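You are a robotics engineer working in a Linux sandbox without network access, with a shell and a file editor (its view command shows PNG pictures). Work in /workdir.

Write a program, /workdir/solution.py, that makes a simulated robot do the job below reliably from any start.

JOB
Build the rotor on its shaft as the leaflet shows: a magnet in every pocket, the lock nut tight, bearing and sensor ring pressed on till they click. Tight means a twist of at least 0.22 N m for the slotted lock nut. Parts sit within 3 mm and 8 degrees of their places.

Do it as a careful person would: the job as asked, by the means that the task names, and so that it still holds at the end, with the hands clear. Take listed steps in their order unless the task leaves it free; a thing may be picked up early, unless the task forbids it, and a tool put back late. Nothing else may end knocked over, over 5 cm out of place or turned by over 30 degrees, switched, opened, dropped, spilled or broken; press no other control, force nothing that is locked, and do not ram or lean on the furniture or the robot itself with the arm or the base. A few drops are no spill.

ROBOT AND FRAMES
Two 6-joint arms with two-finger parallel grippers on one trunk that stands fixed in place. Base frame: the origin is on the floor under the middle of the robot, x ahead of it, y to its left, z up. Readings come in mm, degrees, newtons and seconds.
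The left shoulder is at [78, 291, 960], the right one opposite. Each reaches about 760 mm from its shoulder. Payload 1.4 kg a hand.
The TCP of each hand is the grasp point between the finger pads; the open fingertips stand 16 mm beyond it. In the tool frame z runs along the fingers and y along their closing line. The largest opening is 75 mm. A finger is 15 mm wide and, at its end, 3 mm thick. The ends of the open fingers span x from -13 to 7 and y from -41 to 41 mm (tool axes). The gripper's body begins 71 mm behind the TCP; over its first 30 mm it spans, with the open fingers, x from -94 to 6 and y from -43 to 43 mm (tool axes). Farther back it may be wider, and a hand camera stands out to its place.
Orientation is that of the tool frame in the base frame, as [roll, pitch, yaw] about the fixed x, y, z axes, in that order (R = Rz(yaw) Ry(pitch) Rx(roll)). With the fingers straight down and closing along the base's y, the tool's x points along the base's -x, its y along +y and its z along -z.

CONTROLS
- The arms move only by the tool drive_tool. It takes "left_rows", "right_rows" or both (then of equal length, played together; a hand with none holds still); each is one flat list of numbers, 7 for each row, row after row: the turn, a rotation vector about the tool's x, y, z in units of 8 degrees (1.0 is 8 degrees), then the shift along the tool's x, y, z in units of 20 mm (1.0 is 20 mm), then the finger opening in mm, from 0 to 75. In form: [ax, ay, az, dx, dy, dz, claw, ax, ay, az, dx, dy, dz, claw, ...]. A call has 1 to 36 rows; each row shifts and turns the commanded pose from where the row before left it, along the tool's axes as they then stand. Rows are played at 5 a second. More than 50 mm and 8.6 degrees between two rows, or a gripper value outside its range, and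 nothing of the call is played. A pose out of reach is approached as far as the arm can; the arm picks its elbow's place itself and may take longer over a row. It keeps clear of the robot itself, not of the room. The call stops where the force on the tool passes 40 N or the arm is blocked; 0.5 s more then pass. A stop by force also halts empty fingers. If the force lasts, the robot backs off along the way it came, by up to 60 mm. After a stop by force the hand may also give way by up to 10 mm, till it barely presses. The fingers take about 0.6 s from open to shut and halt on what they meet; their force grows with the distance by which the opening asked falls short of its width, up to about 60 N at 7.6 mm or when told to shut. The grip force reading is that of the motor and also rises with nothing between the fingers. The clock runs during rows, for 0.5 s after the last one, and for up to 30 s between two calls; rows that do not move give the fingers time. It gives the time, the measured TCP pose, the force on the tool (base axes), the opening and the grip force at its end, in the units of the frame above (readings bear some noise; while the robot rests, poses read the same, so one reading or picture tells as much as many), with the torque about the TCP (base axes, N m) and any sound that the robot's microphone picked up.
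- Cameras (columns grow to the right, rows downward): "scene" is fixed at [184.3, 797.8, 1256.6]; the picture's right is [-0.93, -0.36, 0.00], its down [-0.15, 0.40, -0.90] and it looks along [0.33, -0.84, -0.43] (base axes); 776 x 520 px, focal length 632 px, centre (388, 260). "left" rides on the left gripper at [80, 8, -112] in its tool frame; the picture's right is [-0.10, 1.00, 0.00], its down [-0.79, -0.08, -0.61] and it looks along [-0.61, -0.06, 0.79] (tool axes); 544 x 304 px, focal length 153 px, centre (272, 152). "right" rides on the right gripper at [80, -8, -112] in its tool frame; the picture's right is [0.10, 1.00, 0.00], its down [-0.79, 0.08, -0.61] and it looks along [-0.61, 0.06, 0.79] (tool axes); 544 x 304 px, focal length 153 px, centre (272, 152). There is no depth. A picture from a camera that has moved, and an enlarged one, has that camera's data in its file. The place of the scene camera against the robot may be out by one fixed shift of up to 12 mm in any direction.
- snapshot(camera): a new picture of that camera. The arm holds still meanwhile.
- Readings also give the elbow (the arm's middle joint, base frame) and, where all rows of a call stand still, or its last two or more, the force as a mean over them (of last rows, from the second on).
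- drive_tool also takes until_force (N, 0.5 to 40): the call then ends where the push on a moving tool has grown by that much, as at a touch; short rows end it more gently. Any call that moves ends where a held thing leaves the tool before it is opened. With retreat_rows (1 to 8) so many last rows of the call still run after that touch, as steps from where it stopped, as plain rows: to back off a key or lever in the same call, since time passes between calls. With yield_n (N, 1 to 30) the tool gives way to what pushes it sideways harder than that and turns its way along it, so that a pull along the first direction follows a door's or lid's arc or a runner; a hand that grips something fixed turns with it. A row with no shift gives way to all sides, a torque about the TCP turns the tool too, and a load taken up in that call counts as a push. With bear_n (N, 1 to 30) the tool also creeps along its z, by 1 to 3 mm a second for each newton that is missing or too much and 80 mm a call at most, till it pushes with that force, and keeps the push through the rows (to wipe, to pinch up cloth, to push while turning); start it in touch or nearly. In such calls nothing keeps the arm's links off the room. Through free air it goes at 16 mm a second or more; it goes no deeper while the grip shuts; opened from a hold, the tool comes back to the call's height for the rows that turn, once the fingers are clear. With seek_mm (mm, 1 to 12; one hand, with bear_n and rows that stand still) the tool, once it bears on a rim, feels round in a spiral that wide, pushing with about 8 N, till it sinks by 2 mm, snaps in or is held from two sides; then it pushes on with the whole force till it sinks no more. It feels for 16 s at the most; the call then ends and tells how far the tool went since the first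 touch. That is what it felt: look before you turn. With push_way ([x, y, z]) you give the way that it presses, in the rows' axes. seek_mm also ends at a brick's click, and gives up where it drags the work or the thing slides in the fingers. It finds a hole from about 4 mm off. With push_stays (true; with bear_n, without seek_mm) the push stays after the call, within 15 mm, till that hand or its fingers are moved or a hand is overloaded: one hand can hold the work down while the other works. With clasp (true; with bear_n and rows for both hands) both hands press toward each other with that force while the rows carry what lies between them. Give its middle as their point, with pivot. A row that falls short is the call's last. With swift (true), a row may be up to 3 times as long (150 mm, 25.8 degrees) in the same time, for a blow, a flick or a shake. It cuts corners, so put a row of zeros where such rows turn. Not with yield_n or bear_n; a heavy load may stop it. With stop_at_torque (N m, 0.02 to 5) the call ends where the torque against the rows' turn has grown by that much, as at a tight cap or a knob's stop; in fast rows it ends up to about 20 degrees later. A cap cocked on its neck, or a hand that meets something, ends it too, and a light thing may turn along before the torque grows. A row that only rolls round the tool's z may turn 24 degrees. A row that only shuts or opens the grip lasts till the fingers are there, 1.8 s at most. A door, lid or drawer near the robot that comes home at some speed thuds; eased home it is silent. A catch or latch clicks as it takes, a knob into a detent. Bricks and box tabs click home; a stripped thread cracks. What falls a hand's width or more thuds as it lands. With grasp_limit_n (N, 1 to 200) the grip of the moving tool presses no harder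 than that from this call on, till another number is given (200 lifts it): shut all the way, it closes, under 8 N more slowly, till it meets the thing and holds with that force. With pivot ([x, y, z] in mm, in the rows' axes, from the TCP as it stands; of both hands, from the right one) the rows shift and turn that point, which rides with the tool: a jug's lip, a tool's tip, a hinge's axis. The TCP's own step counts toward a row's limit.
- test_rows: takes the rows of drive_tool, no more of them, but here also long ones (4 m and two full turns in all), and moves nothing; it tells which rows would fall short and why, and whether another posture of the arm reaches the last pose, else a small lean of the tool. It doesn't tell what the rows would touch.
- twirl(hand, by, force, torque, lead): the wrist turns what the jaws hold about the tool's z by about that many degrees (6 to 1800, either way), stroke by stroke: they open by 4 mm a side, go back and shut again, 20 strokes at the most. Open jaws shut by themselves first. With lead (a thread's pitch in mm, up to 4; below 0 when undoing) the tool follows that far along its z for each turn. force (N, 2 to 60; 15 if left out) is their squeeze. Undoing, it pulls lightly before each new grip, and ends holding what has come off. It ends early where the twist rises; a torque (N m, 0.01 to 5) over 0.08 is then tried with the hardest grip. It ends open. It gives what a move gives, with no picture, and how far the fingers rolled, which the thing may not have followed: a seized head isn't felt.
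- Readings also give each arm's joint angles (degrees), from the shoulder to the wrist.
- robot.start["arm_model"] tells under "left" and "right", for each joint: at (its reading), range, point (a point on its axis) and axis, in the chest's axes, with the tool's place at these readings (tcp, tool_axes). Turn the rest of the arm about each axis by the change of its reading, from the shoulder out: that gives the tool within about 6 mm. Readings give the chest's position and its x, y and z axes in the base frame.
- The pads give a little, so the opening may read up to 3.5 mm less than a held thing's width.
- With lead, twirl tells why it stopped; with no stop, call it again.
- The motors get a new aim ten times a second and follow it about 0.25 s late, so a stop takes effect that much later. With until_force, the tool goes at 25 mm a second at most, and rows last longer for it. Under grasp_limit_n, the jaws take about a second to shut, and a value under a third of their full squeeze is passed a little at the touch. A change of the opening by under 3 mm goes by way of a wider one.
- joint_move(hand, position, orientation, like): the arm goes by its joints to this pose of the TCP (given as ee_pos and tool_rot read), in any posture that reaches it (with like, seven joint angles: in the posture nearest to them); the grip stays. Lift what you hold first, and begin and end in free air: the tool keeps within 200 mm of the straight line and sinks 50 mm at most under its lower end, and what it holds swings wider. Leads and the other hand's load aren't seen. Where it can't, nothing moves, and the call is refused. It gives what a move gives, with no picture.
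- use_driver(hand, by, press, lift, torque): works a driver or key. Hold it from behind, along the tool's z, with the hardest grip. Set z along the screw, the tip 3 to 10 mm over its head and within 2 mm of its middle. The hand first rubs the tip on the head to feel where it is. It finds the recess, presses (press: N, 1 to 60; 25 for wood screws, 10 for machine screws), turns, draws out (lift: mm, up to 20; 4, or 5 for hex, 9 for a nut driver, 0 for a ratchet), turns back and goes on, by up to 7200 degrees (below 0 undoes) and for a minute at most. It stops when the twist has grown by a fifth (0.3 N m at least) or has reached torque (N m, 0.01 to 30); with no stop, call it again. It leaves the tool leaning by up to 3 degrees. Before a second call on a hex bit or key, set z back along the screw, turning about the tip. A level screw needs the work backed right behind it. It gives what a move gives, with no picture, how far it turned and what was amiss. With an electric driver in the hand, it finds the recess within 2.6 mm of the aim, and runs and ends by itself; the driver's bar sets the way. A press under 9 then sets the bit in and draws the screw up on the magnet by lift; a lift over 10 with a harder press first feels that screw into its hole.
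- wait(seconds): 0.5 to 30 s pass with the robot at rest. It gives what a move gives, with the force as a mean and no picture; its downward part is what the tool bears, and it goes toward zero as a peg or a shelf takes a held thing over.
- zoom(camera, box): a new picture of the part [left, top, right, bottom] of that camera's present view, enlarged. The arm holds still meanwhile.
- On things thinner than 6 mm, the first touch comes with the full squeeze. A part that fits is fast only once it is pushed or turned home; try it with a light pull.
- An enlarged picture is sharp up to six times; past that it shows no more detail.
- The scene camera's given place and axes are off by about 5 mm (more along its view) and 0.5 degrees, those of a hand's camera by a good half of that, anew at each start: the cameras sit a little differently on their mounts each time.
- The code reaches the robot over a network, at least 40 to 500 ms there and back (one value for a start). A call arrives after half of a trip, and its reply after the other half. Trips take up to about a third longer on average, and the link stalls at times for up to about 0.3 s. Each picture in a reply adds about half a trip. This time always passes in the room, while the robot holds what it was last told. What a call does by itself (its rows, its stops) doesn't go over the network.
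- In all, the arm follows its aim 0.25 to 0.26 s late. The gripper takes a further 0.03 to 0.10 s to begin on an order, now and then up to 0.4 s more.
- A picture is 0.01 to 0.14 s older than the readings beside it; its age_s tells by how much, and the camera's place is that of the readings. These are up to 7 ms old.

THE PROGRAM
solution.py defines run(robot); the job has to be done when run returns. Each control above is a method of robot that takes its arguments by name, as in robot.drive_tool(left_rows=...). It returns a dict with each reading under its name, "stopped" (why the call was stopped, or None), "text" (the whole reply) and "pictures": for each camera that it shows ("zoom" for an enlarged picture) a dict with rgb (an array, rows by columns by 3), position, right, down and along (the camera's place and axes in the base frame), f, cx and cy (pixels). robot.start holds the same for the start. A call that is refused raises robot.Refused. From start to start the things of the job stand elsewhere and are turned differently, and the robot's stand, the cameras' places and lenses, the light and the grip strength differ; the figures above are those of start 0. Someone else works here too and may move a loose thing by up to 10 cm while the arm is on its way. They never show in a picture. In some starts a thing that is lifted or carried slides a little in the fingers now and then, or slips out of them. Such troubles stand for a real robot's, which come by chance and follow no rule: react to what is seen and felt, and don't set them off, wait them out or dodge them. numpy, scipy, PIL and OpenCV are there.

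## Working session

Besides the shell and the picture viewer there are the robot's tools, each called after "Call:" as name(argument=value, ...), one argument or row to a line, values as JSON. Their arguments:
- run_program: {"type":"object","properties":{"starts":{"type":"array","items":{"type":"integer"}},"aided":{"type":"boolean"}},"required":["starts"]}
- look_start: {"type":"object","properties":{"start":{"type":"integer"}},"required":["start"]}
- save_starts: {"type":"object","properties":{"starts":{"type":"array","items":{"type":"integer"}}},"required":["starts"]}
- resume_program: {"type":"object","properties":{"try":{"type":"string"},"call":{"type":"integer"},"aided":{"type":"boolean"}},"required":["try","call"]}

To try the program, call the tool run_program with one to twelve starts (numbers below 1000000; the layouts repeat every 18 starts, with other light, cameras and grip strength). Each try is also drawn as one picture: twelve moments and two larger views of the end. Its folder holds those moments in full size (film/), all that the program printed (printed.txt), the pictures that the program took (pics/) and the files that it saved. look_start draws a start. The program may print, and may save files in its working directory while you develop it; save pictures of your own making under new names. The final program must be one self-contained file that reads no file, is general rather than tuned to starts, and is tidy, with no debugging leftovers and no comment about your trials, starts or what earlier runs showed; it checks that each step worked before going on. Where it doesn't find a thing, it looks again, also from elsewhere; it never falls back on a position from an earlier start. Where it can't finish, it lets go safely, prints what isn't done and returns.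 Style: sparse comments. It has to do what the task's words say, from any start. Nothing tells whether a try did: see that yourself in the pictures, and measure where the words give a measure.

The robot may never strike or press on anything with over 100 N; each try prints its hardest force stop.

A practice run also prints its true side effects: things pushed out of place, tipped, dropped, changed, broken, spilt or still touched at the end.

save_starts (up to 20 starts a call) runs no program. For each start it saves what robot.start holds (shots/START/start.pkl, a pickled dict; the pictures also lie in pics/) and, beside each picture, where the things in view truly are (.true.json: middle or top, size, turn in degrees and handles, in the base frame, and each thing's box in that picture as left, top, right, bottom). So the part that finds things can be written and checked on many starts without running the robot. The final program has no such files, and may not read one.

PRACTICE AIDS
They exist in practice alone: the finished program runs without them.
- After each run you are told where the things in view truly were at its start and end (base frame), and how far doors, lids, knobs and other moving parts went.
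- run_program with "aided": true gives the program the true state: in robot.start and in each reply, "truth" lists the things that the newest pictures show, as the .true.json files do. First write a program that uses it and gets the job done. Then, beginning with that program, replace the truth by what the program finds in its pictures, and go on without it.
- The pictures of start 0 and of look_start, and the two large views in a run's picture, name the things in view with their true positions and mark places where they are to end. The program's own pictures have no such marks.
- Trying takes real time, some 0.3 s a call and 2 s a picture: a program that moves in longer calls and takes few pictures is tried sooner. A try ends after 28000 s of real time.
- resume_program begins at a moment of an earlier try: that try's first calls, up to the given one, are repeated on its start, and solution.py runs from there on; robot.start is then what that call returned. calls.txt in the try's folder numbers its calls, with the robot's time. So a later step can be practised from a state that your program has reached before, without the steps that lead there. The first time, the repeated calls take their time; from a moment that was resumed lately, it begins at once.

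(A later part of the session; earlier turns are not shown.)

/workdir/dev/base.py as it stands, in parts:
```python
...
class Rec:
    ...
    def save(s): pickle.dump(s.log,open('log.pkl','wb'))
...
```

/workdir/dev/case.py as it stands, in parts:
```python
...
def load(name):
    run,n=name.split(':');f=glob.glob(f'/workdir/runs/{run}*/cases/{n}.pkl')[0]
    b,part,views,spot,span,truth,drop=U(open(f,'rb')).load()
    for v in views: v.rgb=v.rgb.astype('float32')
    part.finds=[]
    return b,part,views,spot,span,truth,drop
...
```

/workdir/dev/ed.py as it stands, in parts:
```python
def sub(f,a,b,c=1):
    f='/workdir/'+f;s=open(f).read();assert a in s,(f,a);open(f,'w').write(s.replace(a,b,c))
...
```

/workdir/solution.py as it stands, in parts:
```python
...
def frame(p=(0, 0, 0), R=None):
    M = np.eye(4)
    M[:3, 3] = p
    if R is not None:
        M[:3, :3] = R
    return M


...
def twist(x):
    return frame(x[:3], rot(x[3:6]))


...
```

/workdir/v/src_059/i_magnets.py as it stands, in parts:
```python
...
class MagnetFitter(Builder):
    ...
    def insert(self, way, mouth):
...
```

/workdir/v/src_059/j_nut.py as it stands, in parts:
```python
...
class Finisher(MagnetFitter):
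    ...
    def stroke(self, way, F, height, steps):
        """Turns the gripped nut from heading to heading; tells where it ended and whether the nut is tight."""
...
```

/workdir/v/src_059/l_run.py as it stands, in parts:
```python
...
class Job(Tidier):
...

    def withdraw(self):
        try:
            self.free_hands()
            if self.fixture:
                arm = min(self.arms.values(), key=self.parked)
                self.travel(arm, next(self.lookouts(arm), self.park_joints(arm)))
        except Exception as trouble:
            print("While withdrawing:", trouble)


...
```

```bash
cd /workdir; sed -n '/def filled/,/def add_magnet/p' src/i_magnets.py | head -60; python3 - <<'E'
import json,glob,numpy as np
from PIL import Image
ax=np.array([480,100.])
out=[]
for f in sorted(glob.glob('runs/060_start227/pics/*_zoom.json')):
    j=json.load(open(f)); w,h=Image.open(f[:-5]+'.png').size
    d=np.array(j['along'])+np.array(j['right'])*(w/2-j['cx'])/j['f']+np.array(j['down'])*(h/2-j['cy'])/j['f']
    p=np.array(j['position']); t=((ax-p[:2])@d[:2])/(d[:2]@d[:2]); q=p+t*d
    out.append('%s:%d/%d/%d'%(f.split('/')[-1][:3],np.linalg.norm(q[:2]-ax),q[2],np.linalg.norm(q-p)))
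print(' '.join(out))
E
```

```text
    def filled(self, arm, stack, k):
        """Whether a magnet's light top lies flush in this pocket; None if no hand can see it."""
        inside = np.array([(x, y, 0) for x in (-1, 0, 1) for y in range(-6, 7, 2)])
        for arm, q in [(arm, None)] + [(a, q) for a in (arm, arm.other) for q in list(self.lookouts(a))[::-1]]:
            eye, M = self.lens[arm.side], arm.pose if q is None else arm.pose_at(q)
            eye.camera, blockers = M @ arm.mount, [(FIXTURE, self.fixture.pose), (HandShape(arm.width), M)]
            if eye.blocked(apply(mouth_of(stack.pose, k), inside), blockers, 1.5).mean() > 0.3:
                continue
            if q is not None:
                self.travel(arm, q)
                blockers[1] = HandShape(arm.width), arm.pose
            view = self.look(arm.side, padded(stack.outer_points(), 8))
            fit = locate(view, stack.shape, stack.pose, [5, 5, 5, 0.5, 0.5, 2], 6, None, blockers)
            if fit.score < 0.5:
                continue
            mouth = mouth_of(fit.pose, k)
            light, face = (np.median(view.sample(view.rgb, view.project(P[~view.blocked(P, blockers)])))
                           for P in (apply(mouth, inside), apply(fit.pose, circle(26.8, 26)[:, :3])))
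            top = refine([view], POCKET_TOP, mouth, mouth, [0.4, 0.4, 0.4, 0.3, 0.3, 1.5], blockers, (3, 2, 2))
            note("filled", light / face, top.score)
            return light > 0.6 * face and top.score > 0.5

    def see_pocket(self, arm, mouth):
        """The pocket's mouth as this hand sees it now."""
        stack, magnet = self.top_stack(), arm.held
        magnet.pose = arm.pose @ arm.grip
        view = self.look(arm.side, padded(np.vstack([magnet.outer_points(), stack.outer_points()]), 3))
        fit = locate(view, stack.shape, stack.pose, [5, 5, 5, 0.5, 0.5, 2], 6, None, self.blockers(stack))
        if fit.score < 0.45:
            raise Trouble("the stack is not seen under the magnet")
        return fit.pose @ inv(stack.pose) @ mouth

    def insert(self, way, mouth):
        arm, tried = way.arm, self.top_stack().tried
        tried.append(way)
        self.travel(arm, arm.solve(raised(tipped_at(mouth, way.grip, -3), 22) @ inv(arm.facing)))
        self.check_hold(arm)
        seen = self.see_pocket(arm, mouth)
        for *aim, end in ENTRIES:
            seen = self.enter(way, mouth, seen, aim, end)
            at = inv(seen) @ arm.pose @ arm.facing
            depth = -apply(at, leading_edge(way.grip))[2]
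            note(" seen", untwist(at))
            if depth > 3 and at[0, 3] < 3.5 and abs(at[1, 3]) < 2.5:
                break
            arm.follow([arm.joints + arm.step_for(arm.grip[:3, 3], UP * (4 + depth))], 4)
        else:
            raise Trouble("a magnet does not go into its pocket")
        tried.pop()
        self.let_go(arm, way.grip.width + 6)
        arm.rise(28)

    def enter(self, way, mouth, seen, aim, end):
        """Lands the held magnet's leading edge in the pocket and drags it in; gives the mouth as last seen."""
        arm = way.arm
        edge = apply(arm.facing, leading_edge(way.grip))

        def at():
            return apply(inv(seen) @ arm.pose, edge) - leading_edge(way.grip)

017:24/802/515 025:29/743/468 027:11/838/400 031:10/784/316 034:10/777/312 038:16/838/232 042:5/774/308 046:10/794/314 050:3/813/323 058:24/727/484 060:5/822/416 064:6/801/319 068:2/811/254 072:10/811/359 076:2/814/302 080:3/825/321 084:2/799/996 087:174/884/923 088:126/503/1212 089:280/730/1006 090:172/237/1431 091:16/148/1519 092:259/880/906 093:18/149/1519 094:258/879/906 099:161/599/558 100:160/921/286 101:99/674/506 102:71/869/354 103:192/940/252 104:193/1040/192 105:146/988/253 106:261/1112/7 107:71/862/359 108:183/990/227 115:185/888/427 117:280/730/1006 124:41/868/424 128:174/997/215 130:160/915/196 136:160/923/188 138:11/876/166 141:7/825/179 143:8/804/181 145:7/784/182 150:6/753/195 154:24/634/333 156:21/671/284 161:21/724/264 164:5/870/180 166:6/838/182 168:6/817/185 170:7/797/188 175:6/767/194 178:21/569/457 184:19/624/384 186:139/662/356 188:4/878/122 189:6/827/163 191:3/820/154 198:3/811/150 204:1/812/305 207:95/569/429 212:96/623/355 215:91/664/352 217:5/879/120 218:6/830/160 220:4/816/158 225:5/811/149 231:7/802/291 235:169/746/217 242:46/752/263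 244:8/845/176 245:7/818/190 247:6/812/183 251:4/806/178 254:5/805/196 257:85/666/319 263:100/752/266 265:7/847/175 266:5/821/188 268:3/815/182 272:3/810/177 275:4/810/194 279:251/785/165 284:249/783/122 286:191/708/265 288:0/886/114 289:3/831/163 291:4/815/160 297:3/813/156 300:3/819/158 306:3/813/149 312:4/813/305 317:134/614/396 322:123/615/370 324:269/765/215 327:7/853/172 328:4/830/185 330:4/825/175 335:4/819/170 338:3/820/187 344:147/767/154 346:141/769/125 354:144/804/118 356:5/875/176 359:6/834/183 361:6/816/186 363:5/796/188 367:6/782/200 370:156/648/338 378:157/680/285 381:42/690/334 383:4/901/123 384:6/855/157 386:4/847/152 391:6/840/146 396:7/829/270 400:18/557/435 405:24/599/366 407:144/714/286 409:5/899/125 410:6/851/161 412:4/847/152 418:2/838/146 424:0/831/266 427:106/953/106 434:107/892/95 436:84/915/110 438:21/881/159 439:3/846/183 441:7/839/173 444:7/835/167 448:6/833/190 451:82/940/163 457:83/886/154 459:80/942/163 461:23/887/153 462:3/846/182 464:5/839/175 467:3/831/169 470:3/827/193 474:0/985/147 482:3/915/132 484:36/918/109 486:18/881/157 487:4/844/183 489:5/836/176 494:5/830/169 497:6/828/192 501:251/835/56 507:248/798/43 509:186/776/185 511:4/869/176 512:4/842/191 514:4/836/184 518:3/833/176 521:3/832/197 527:296/1268/407 529:301/1128/318 533:303/1138/308 535:146/720/211 547:133/823/65 549:133/804/49 554:131/831/48 556:5/836/201 558:7/804/202 560:9/794/199 563:10/786/195 567:8/783/217 570:284/890/20 577:228/428/600 580:208/366/661 586:265/937/50 588:268/888/39 596:267/904/32 598:3/868/177 600:7/856/168 602:5/852/161 608:6/854/184 612:2/854/159 618:2/854/159 624:2/853/160 631:2/854/159 637:2/853/159 643:2/854/157 649:2/854/159 656:2/854/157 663:2/854/158 669:2/854/156 685:2/854/156 699:2/855/156 711:4/859/154 715:314/599/355 717:312/636/296 722:314/689/273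 724:7/869/178 728:3/862/177 731:4/864/176 733:5/852/169 735:5/852/169 739:3/852/165 745:348/611/394 747:338/653/350 754:338/707/334 756:9/883/163 761:6/879/160 766:6/878/161 771:6/877/165 776:5/880/161 778:6/876/159 780:6/872/157 784:5/872/157
```

```bash
cd /workdir; cat > dev/layers.py <<'E'
import json,glob,sys,numpy as np
from PIL import Image, ImageDraw
AX={223:(530,-50),224:(480,0),225:(480,50),226:(530,-50),227:(480,100),228:(580,100),229:(530,0),230:(530,150),231:(480,0),232:(530,0),233:(530,-50),234:(480,100)}
def groups(s):
    ax=np.array(AX[s],float); G=[[]]
    for f in sorted(glob.glob(f'runs/060_start{s}/pics/*_zoom.json'),key=lambda f:int(f.split('/')[-1].split('_')[0])):
        j=json.load(open(f)); w,h=Image.open(f[:-5]+'.png').size
        d=np.array(j['along'])+np.array(j['right'])*(w/2-j['cx'])/j['f']+np.array(j['down'])*(h/2-j['cy'])/j['f']
        p=np.array(j['position']); t=((ax-p[:2])@d[:2])/(d[:2]@d[:2]); q=p+t*d
        n=int(f.split('/')[-1].split('_')[0])
        if n>110 and np.linalg.norm(q[:2]-ax)<13 and 760<q[2]<905 and t>0: G[-1].append((f[:-5]+'.png',q[2]))
        elif G[-1]: G.append([])
    return [g for g in G if len(g)>=3]
if __name__=='__main__':
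    rows=[]
    for s in map(int,sys.argv[1:]):
        G=groups(s); print(s,len(G),[int(g[-1][1]) for g in G])
E
python3 dev/layers.py 223 224 225 226 227 228 229 230 231 232 233 234
```

```text
223 19 [782, 764, 807, 818, 807, 804, 813, 807, 793, 834, 832, 843, 833, 830, 826, 793, 861, 859, 862]
224 19 [765, 779, 823, 817, 817, 809, 809, 797, 794, 839, 844, 842, 836, 828, 835, 792, 868, 865, 870]
225 18 [778, 796, 826, 814, 820, 795, 800, 794, 850, 841, 837, 824, 823, 826, 792, 866, 861, 853]
226 15 [830, 803, 801, 799, 804, 782, 830, 828, 826, 827, 828, 842, 859, 858, 859]
227 19 [784, 767, 812, 802, 805, 810, 813, 820, 782, 829, 831, 833, 827, 828, 832, 783, 859, 852, 872]
228 19 [785, 818, 821, 819, 833, 818, 824, 796, 844, 842, 844, 847, 848, 854, 829, 871, 849, 870, 872]
229 18 [760, 804, 801, 805, 824, 818, 826, 831, 844, 844, 849, 853, 826, 830, 827, 874, 873, 858]
230 18 [785, 797, 814, 804, 798, 796, 799, 764, 822, 825, 816, 829, 833, 830, 779, 861, 853, 857]
231 19 [786, 769, 802, 812, 819, 811, 813, 813, 789, 839, 834, 829, 838, 838, 840, 795, 864, 859, 866]
232 18 [773, 815, 815, 821, 816, 809, 810, 824, 836, 836, 838, 840, 838, 841, 820, 867, 865, 865]
233 18 [771, 825, 816, 814, 800, 791, 797, 786, 843, 837, 850, 827, 824, 826, 794, 868, 855, 868]
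234 17 [768, 808, 828, 783, 830, 807, 789, 840, 814, 831, 851, 833, 816, 774, 862, 859, 863]
```

```bash
cd /workdir; python3 - <<'E'
import sys; sys.path.insert(0,'dev')
from layers import *
S=list(range(223,235)); W=250
M=Image.new('RGB',(W*6,W*6))
for i,s in enumerate(S):
    G=groups(s)
    lo={226:-11,234:-11}.get(s,-12); up={226:-5}.get(s,-5)
    for k,g in enumerate((G[lo],G[up],G[-1])):
        im=Image.open(g[-1][0]).convert('RGB'); im.thumbnail((W,W)); 
        ImageDraw.Draw(im).text((3,3),f"{s} {g[-1][0].split('/')[-1][:3]}",fill=(255,255,0))
        M.paste(im,(W*(3*(i%2)+k),W*(i//2)))
M.save('v/layers060.png')
E
```

```text
(no output)
```

View /workdir/v/layers060.png

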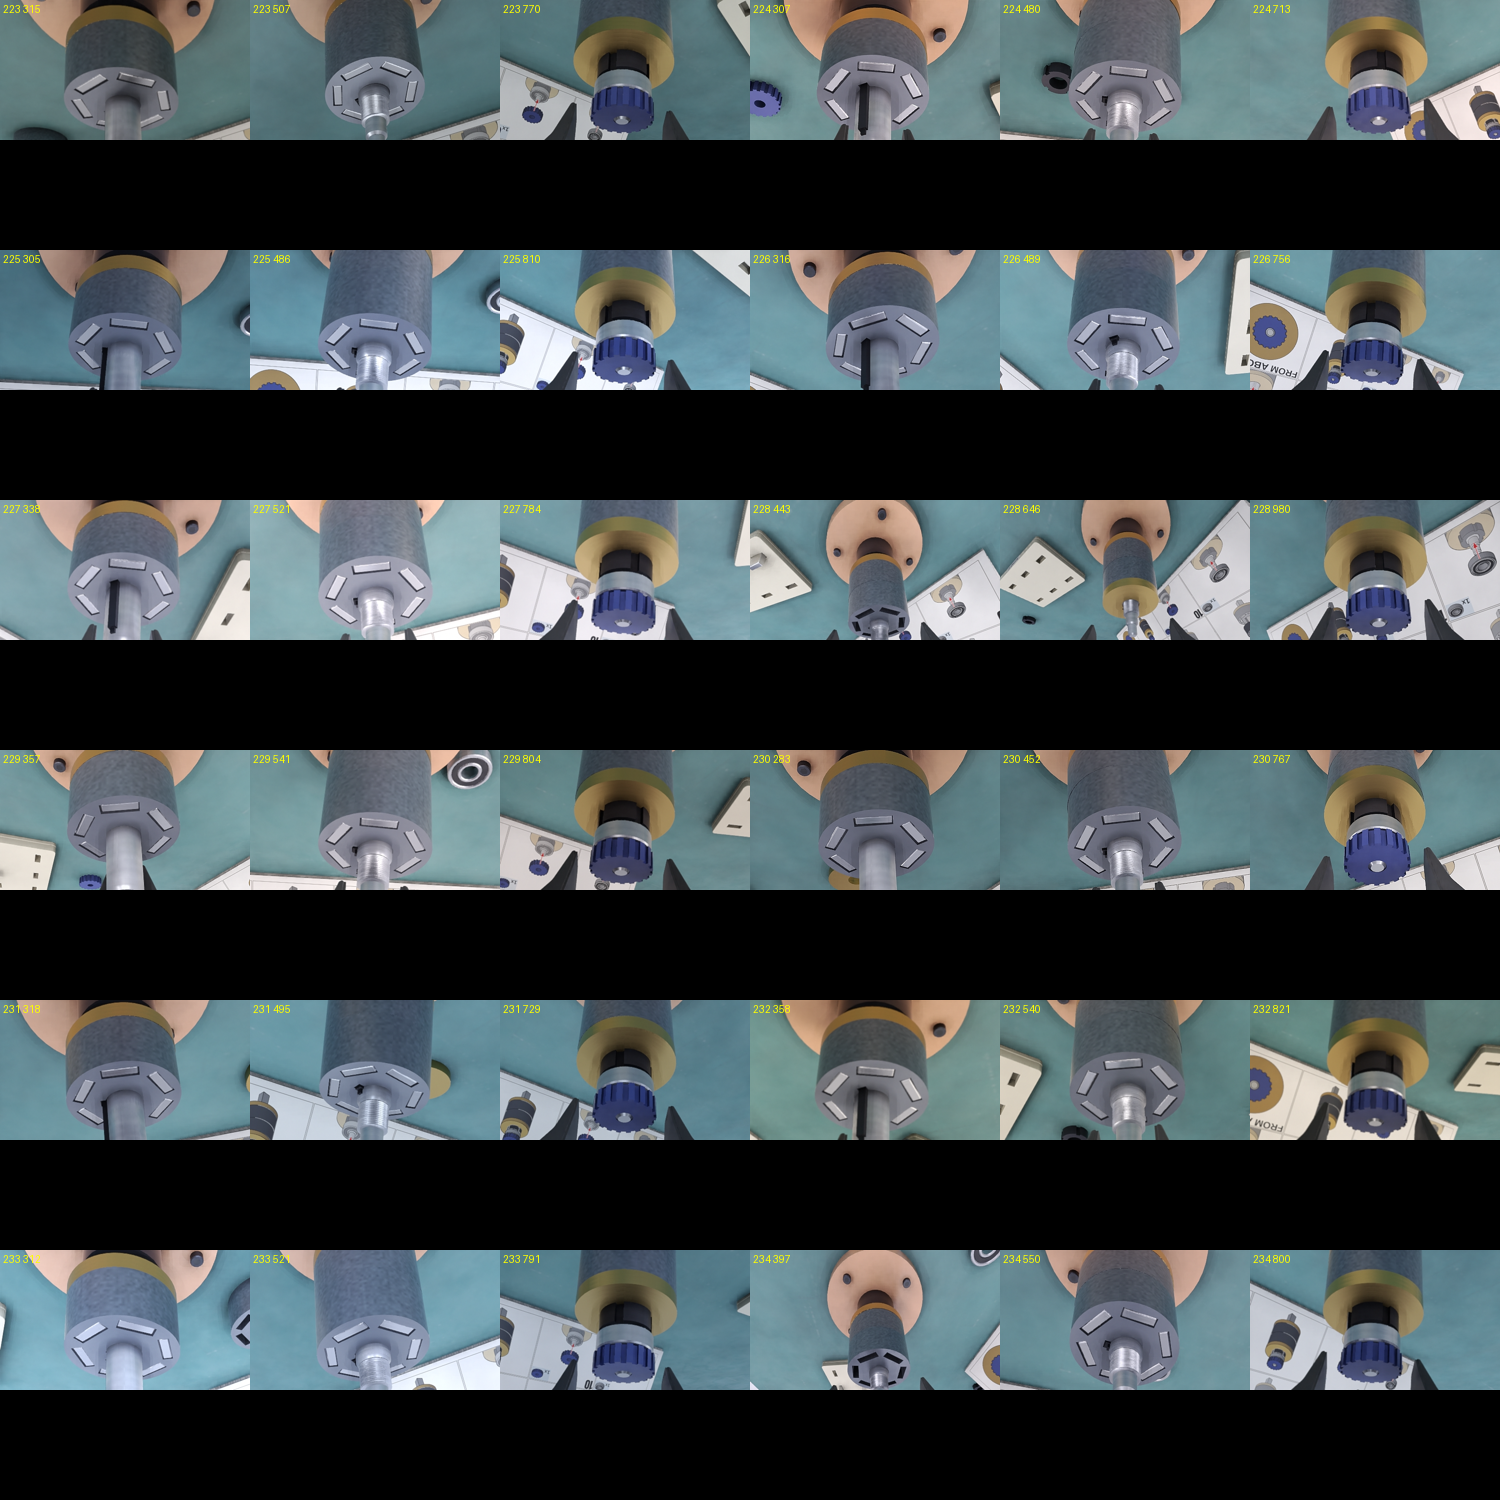

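```bash
cd /workdir; python3 - <<'E'
import sys; sys.path.insert(0,'dev')
from layers import *
W=220
M=Image.new('RGB',(W*7,130*6)); i=0
for s in (228,234):
    for g in groups(s):
        im=Image.open(g[-1][0]).convert('RGB'); im.thumbnail((W,W)); 
        ImageDraw.Draw(im).text((3,3),f"{s} {g[-1][0].split('/')[-1][:3]}",fill=(255,255,0))
        M.paste(im,(W*(i%7),130*(i//7))); i+=1
    i=21
M.save('v/layers060b.png')
E
sed -n '/def lookouts/,/^    def [a-z_]*(self.*:$/p' solution.py | head -30; sed -n '/def park_joints/,+14p' solution.py; cat dev/final.py
```

```text
    def lookouts(self, arm):
        centre = self.fixture.pose[:3, 3]
        out = bearing_from(arm.side, centre)
        for turn, lean, z, near in ((0, 0, 990, 230), (50, 15, 950, 90), (75, 25, 960, 70), (0, 40, 935, 70),
                                    (-70, 25, 960, 70), (-35, 10, 945, 110), (15, 5, 900, 180)):
            for back in range(near, 300, 15):
                p = centre - rot_z(out + turn / 2)[:, 0] * back
                q = arm.solve(frame((p[0], p[1], z), leaning(out + turn, lean)))
                if margin(q) > 3:
                    yield q
                    break

    def calibrate(self):
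    def park_joints(self, arm):
        return PARK + [35 if arm.side == "left" else -35, 0, 0, 0, 0, 0]

    def parked(self, arm):
        return abs(arm.joints - self.park_joints(arm)).max() < 6

    def park(self, arm):
        if not self.parked(arm):
            self.follow_route(arm, self.park_joints(arm))

    def travel(self, arm, goal, opening=None):
        """Takes the arm through free air to these joint angles, with the other one out of the way."""
        if margin(goal) < -2:
            raise Trouble("a pose is out of reach")
        for other in self.arms.values():
"""rotor.py without the note() hook -> solution.py"""
import ast,re
src=open('/workdir/rotor.py').read();lines=src.split('\n');kill=set()
for n in ast.walk(ast.parse(src)):
    if isinstance(n,ast.Expr) and isinstance(n.value,ast.Call) and getattr(n.value.func,'id','')=='note': kill|=set(range(n.lineno,n.end_lineno+1))
    if isinstance(n,ast.FunctionDef) and n.name=='note': kill|=set(range(n.lineno,n.end_lineno+3))
out='\n'.join(l for i,l in enumerate(lines,1) if i not in kill).rstrip()+'\n'
ast.parse(out);assert not re.search(r'\bnote\(',out)
open('/workdir/solution.py','w').write(out);print(len(out.split('\n')),'lines')
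```

View /workdir/v/layers060b.png

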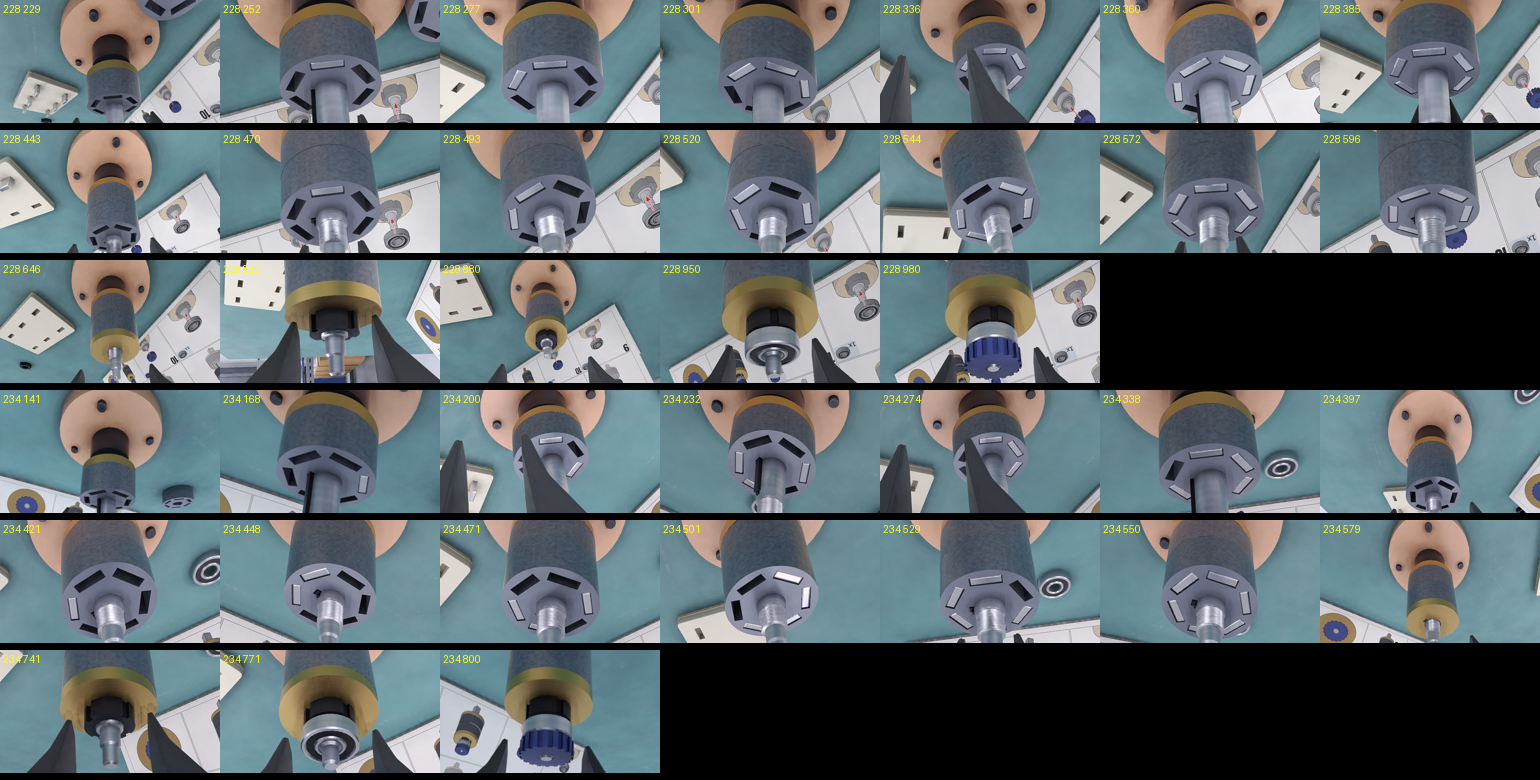

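```bash
cd /workdir; cat > dev/seq.py <<'E'
import sys,glob
from PIL import Image, ImageDraw
d,a,b=sys.argv[1],int(sys.argv[2]),int(sys.argv[3]); W=int(sys.argv[4]) if len(sys.argv)>4 else 300
n=lambda f:int(f.split('/')[-1].split('_')[0])
F=[f for f in sorted(glob.glob(f'runs/{d}/pics/*.png'),key=n) if a<=n(f)<=b]
C=1540//W; H=W*304//544+2
M=Image.new('RGB',(W*C,H*((len(F)+C-1)//C)))
for i,f in enumerate(F):
    im=Image.open(f).convert('RGB'); im.thumbnail((W,H)); ImageDraw.Draw(im).text((3,3),f.split('/')[-1][:-4],fill=(255,255,0)); M.paste(im,(W*(i%C),H*(i//C)))
M.save('v/a.png'); print(len(F))
E
python3 dev/seq.py 060_start234 338 397 250
```

```text
19
```

View /workdir/v/a.png

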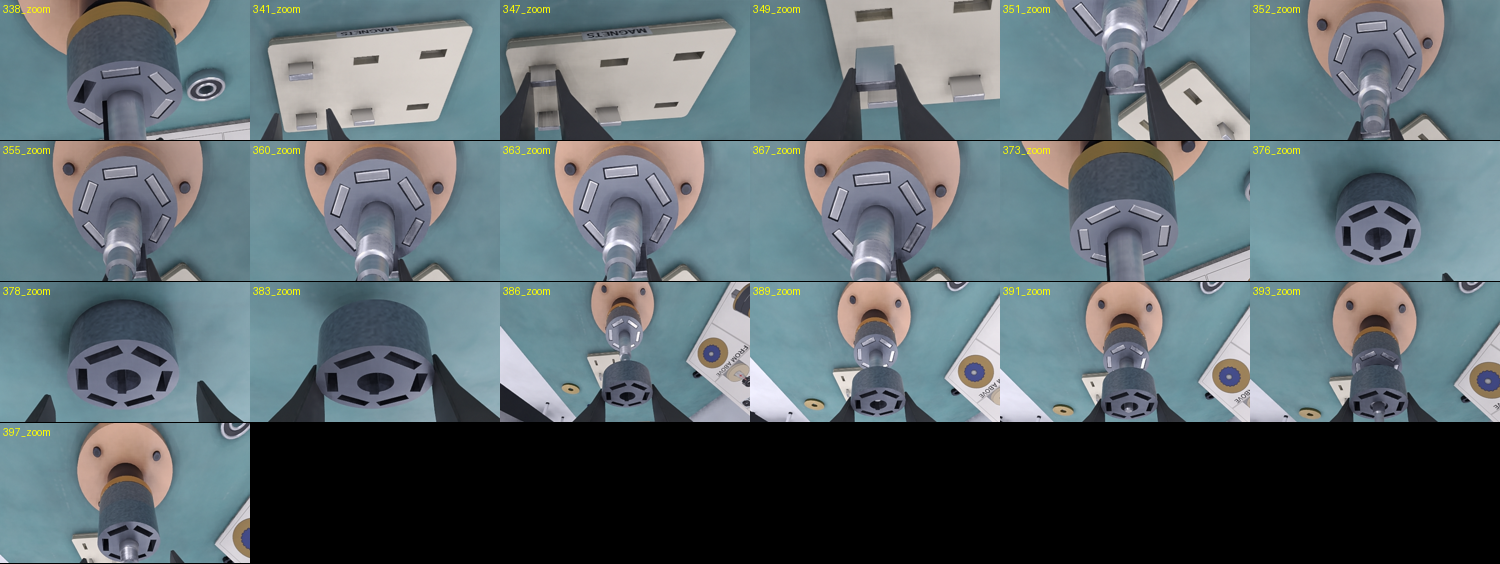

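```bash
cd /workdir; cat src/j_nut.py; grep -n "suppress\|except " solution.py
```

```text
# ---------------------------------------------------------------- lock nut, bearing and sensor ring

THREAD_START = 124.5
TURNING_GRIP = GRIPS["nut"]._replace(height=4.5)
TIGHT = 0.55  # N m as read from the motors, well clear of their friction
SEATS = {"bearing": 132.0, "ring": 143.3}


def hand_on_nut(F, height, heading, lean):
    return upright(*F[:2, 3], F[2, 3] + height, heading) @ hand_on(TURNING_GRIP, lean)


class Finisher(MagnetFitter):
    tight, revolutions = False, 0.0

    def sweep(self, arm, lean, rise=12):
        """The widest range of headings through which this hand can turn the nut clockwise."""
        cloud, runs = self.obstacles(*self.built()), [[]]
        out = bearing_from(arm.side, self.fixture.spot)
        for heading in out + np.arange(90, -91, -5):
            M = hand_on_nut(self.fixture.pose, self.top(), heading, lean)
            qs = [arm.solve(raised(M, dz)) for dz in (0, rise)]
            if min(map(margin, qs)) > 4 and min(q[2] for q in qs) > 47 and self.clearance(M, 44, cloud) > 3:
                runs[-1].append(heading)
            else:
                runs.append([])
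        run = max(runs, key=len)
        return (run[0], run[-1]) if run else (out, out)

    def ways_onto_end(self, kind, height):
        seat = self.fixture.pose @ frame((0, 0, height))
        ways = self.ways(kind, seat, self.obstacles(*self.built()), SHAFT_TOP + 16 - height)
        return {key: way for key, way in ways.items() if way.lean <= 40}

    def bring_over_shaft(self, way):
        arm = way.arm
        self.travel(arm, arm.solve(raised(facing(self.fixture.pose, way), SHAFT_TOP + 12) @ inv(arm.facing)))

    def swing(self, way, F, height, first, last):
        """Takes the fingers round the shaft's axis from one heading to another."""
        arm = way.arm
        path = [arm.solve(hand_on_nut(F, height, heading, way.lean))
                for heading in np.linspace(first, last, int(abs(first - last) / 5) + 2)]
        arm.follow([q for q in path if q is not None], learn=False, ease=0.2)

    def turning_way(self):
        ways = [Way(0, arm, lean, TURNING_GRIP, 0) for arm in self.arms.values() for lean in range(15, 41, 5)]
        return max(ways, key=lambda way: -np.diff(self.sweep(way.arm, way.lean))[0] - 1.5 * abs(way.lean - 25))

    def start_nut(self):
        """Sets the nut on its thread and gives it a first turn."""
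        nut = self.all("nut")[0]
        ways = self.ways_onto_end("nut", THREAD_START)
        sweeps = {key: self.sweep(way.arm, way.lean, 45) for key, way in ways.items()}
        ways = {key: way._replace(cost=way.cost + ((way.lean - 25) / 15) ** 2) for key, way in ways.items()
                if sweeps[key][0] - sweeps[key][1] >= 40}
        way = self.fetch(nut, ways)
        first, last = self.sweep(way.arm, way.lean, 45)
        first = min(first, (first + last) / 2 + 30)
        self.bring_over_shaft(way._replace(heading=first))
        F = self.thread_on(way.arm, THREAD_START + 1.5)
        self.swing(way, F, THREAD_START - 4.5, first, last)
        self.let_go(way.arm, TURNING_GRIP.opening)
        nut.pose, nut.built, self.revolutions = self.fixture.pose @ frame((0, 0, THREAD_START)), True, 0.0
        way.arm.rise(40)

    def stroke(self, way, F, height, steps):
        """Turns the gripped nut from heading to heading; tells where it ended and whether the nut is tight."""
        arm, twists = way.arm, []
        for a, b in itertools.pairwise(steps):
            with contextlib.suppress(Stopped):
                self.swing(way, F, height - 0.5, a, b)
            twists.append(arm.torque)
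            note("torque", arm.torque, arm.width)
            if arm.width < 24:
                break
            if twists[-1] > TIGHT or (len(twists) > 2 and min(twists[-3:]) > 0.7 * TIGHT):
                arm.ease()
                return b, True
        return b, False

    def tighten_nut(self):
        """Runs the nut down with a light grip, and then turns it in short steps till the twist is high."""
        nut, way = self.all("nut", True)[0], self.turning_way()
        arm, (first, last) = way.arm, self.sweep(way.arm, way.lean)
        note("TURN", arm.side, way.lean, first, last)
        end = (first + last) / 2
        start = upright(*nut.pose[:3, 3], end) @ hand_on(TURNING_GRIP, way.lean)
        self.travel(arm, arm.solve(raised(start, 40)), TURNING_GRIP.opening)
        height, F = self.measure(arm, nut)
        arm.move(F @ inv(self.fixture.pose) @ start)
        for _ in range(int(3000 / (first - last)) + 3):
            self.swing(way, F, height or THREAD_START, end, first)
            height, F = self.measure(arm, nut)
            note("NUT", height)
            if height is None:
                raise Trouble("the nut is not seen on its thread")
            if height < THREAD_START - self.revolutions - 3.5:
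                nut.take_as_upside_down()
                raise Trouble("the nut does not catch on its thread")
            self.revolutions += (first - last) / 360
            self.steer(arm, hand_on_nut(F, height, first, way.lean), FINGER_CORNER, 2.5)
            near = height - self.top() < (first - last) / 360 + 0.5
            arm.fingers(0, 60 if near else 14)
            steps = np.linspace(first, last, math.ceil((first - last) / 20) + 1 if near else 2)
            end, tight = self.stroke(way, F, height, steps)
            arm.fingers(TURNING_GRIP.opening)
            arm.renew(arm.aim)
            if tight:
                height, _ = self.measure(arm, nut)
                note("NUT", height)
                arm.rise(45)
                self.tight = height is not None and height < self.top() + 1.2
                if self.tight:
                    return
                break
        raise Trouble("the nut does not come tight")

    def press_on(self, kind):
        part, seat = self.all(kind)[0], SEATS[kind]
        ways = charged(self.ways_onto_end(kind, seat), lambda way: ((way.lean - 15) / 10) ** 2)
        way = self.fetch(part, ways)
        arm = way.arm
        self.bring_over_shaft(way)
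        arm.clicked = False
        self.thread_on(arm, seat + 6)
        for force in (13, 18, 25, 32):
            arm.press(arm.grip[:3, 3], force)
            note("PRESSED", force, arm.clicked)
            if arm.clicked:
                break
        self.let_go(arm, way.grip.opening)
        height, _ = self.measure(arm, part)
        note("SEAT", height)
        arm.rise(35)
        if not arm.clicked and (height is None or height > seat + 0.8):
            part.lose()
            raise Trouble(f"the {kind} does not click home")
        part.pose, part.built = self.fixture.pose @ frame((0, 0, seat)), True


900:        except Trouble:
904:        except Stopped:
935:        with contextlib.suppress(Stopped):
950:        with contextlib.suppress(self.robot.Refused):
1333:        except Stopped:
2036:            with contextlib.suppress(Stopped):
2513:            with contextlib.suppress(Stopped):
2599:            except Exception as trouble:
2610:        except Exception as trouble:
2619:    except Exception as trouble:
```

```bash
cd /workdir; grep -n "note(" src/*.py | cut -c1-150; cat dev/tr.sh; grep -n "sound\|heard\|thud" solution.py
```

```text
src/a_geom.py:21:def note(*a):
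src/f_job.py:172:        note("TABLE", GRID[self.off_table(GRID) < 0].min(0), GRID[self.off_table(GRID) < 0].max(0))
src/f_job.py:265:        note("CAL", x[:3], arms[0].errors[[0, 1, 2, 3, 4, 5, 18, 19, 20]], arms[1].errors[[0, 1, 2, 3, 4, 5, 18, 19, 20]])
src/g_pick.py:235:        note("DRAG", part.kind, cost, arm and (arm.side, shift, arm.solve(hook)))
src/g_pick.py:269:            note("PLAN", part.kind, plan.cost, plan.pick.arm.side, plan.pick[2], plan.pick.grip.width, plan.pick.heading,
src/g_pick.py:314:        note("width", arm.width)
src/h_build.py:74:            note("at", untwist(at))
src/h_build.py:109:        note("SEAT", seat, height)
src/i_magnets.py:78:            note("filled", light / face, top.score)
src/i_magnets.py:101:            note(" seen", untwist(at))
src/i_magnets.py:124:        note(" hover", at())
src/i_magnets.py:132:            note(" trim", at())
src/i_magnets.py:136:        note(" touch", at())
src/i_magnets.py:141:            note(" drag", at())
src/j_nut.py:74:            note("torque", arm.torque, arm.width)
src/j_nut.py:86:        note("TURN", arm.side, way.lean, first, last)
src/j_nut.py:95:            note("NUT", height)
src/j_nut.py:111:                note("NUT", height)
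src/j_nut.py:129:            note("PRESSED", force, arm.clicked)
src/j_nut.py:134:        note("SEAT", height)
src/k_fallen.py:240:            note("GUESS" if not earlier else "AGAIN", part.kind, score, M is not None and (Part(part.kind, M).middle, M[2, :3]))
src/k_fallen.py:256:        note("FOUND", part.kind, part.middle, pose[2, :3])
src/k_fallen.py:361:        note("ASIDE", _, untwist(place), base is not None, stance_of(arm.grip))
src/k_fallen.py:410:        note("SHOVE", part.middle, shift, arm.side, arm.solve(first))
src/k_fallen.py:430:        note("HOLD", way.cost, way.arm.side, way[2:])
src/k_fallen.py:447:                    note("EARLY", part.kind)
src/l_run.py:30:                    note("STEP", _)
src/l_run.py:34:                note("TROUBLE", trouble)
for d in /workdir/runs/$1*; do echo == ${d##*/}; grep -E "TROUBLE|FOUND|CRASH|DRAG|EARLY|STOPPED|TEXT" $d/log.txt | sed 's/array//g; s/np.float64//g; s/\(\.[0-9][0-9]\)[0-9]*/\1/g; s/; the commanded.*//' | cut -c1-120; done
760:        self.clicked |= any(word in str(reply.get("heard")) for word in ("snap", "click"))
```

```bash
cd /workdir; cp solution.py v/tidy_060_ok.py; python3 - <<'E'
import sys; sys.path.insert(0,'dev')
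from ed import sub
sub('src/j_nut.py','tells where it ended and whether the nut is tight."""','gives where it ended and, once tight, the twist."""')
sub('src/j_nut.py','return b, True','return b, twists[-1]')
sub('src/j_nut.py','return b, False','return b, None')
sub('src/j_nut.py','end, tight = self.stroke(way, F, height, steps)','end, twist = self.stroke(way, F, height, steps)')
sub('src/j_nut.py','            if tight:\n','            if twist:\n')
sub('src/j_nut.py','                if self.tight:\n                    return\n','                if self.tight:\n                    print(f"The lock nut is tight at {twist:.2f} N m.")\n                    return\n')
sub('src/j_nut.py','''        part.pose, part.built = self.fixture.pose @ frame((0, 0, seat)), True
''','''        part.pose, part.built = self.fixture.pose @ frame((0, 0, seat)), True
        print(f"The {kind} has clicked home." if arm.clicked else f"The {kind} is seen on its seat.")
''')
sub('src/l_run.py','''                    raise

    def withdraw''','''                    raise
                print("Trying again:", trouble)

    def withdraw''')
E
sh dev/build.sh; python3 dev/final.py; diff v/tidy_060_ok.py solution.py; awk 'length>120' solution.py | wc -l; grep -n "raise Stopped" -B3 solution.py
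```

```text
2627 lines
2033c2033
<         """Turns the gripped nut from heading to heading; tells where it ended and whether the nut is tight."""
---
>         """Turns the gripped nut from heading to heading; gives where it ended and, once tight, the twist."""
2043,2044c2043,2044
<                 return b, True
<         return b, False
---
>                 return b, twists[-1]
>         return b, None
2068c2068
<             end, tight = self.stroke(way, F, height, steps)
---
>             end, twist = self.stroke(way, F, height, steps)
2071c2071
<             if tight:
---
>             if twist:
2075a2076
>                     print(f"The lock nut is tight at {twist:.2f} N m.")
2098a2100
>         print(f"The {kind} has clicked home." if arm.clicked else f"The {kind} is seen on its seat.")
2602a2605
>                 print("Trying again:", trouble)
41
831-            if stopped:
832-                if self.weight > 1:
833-                    self.renew(self.rest())
834:                raise Stopped(f"the {self.side} arm was stopped")
```

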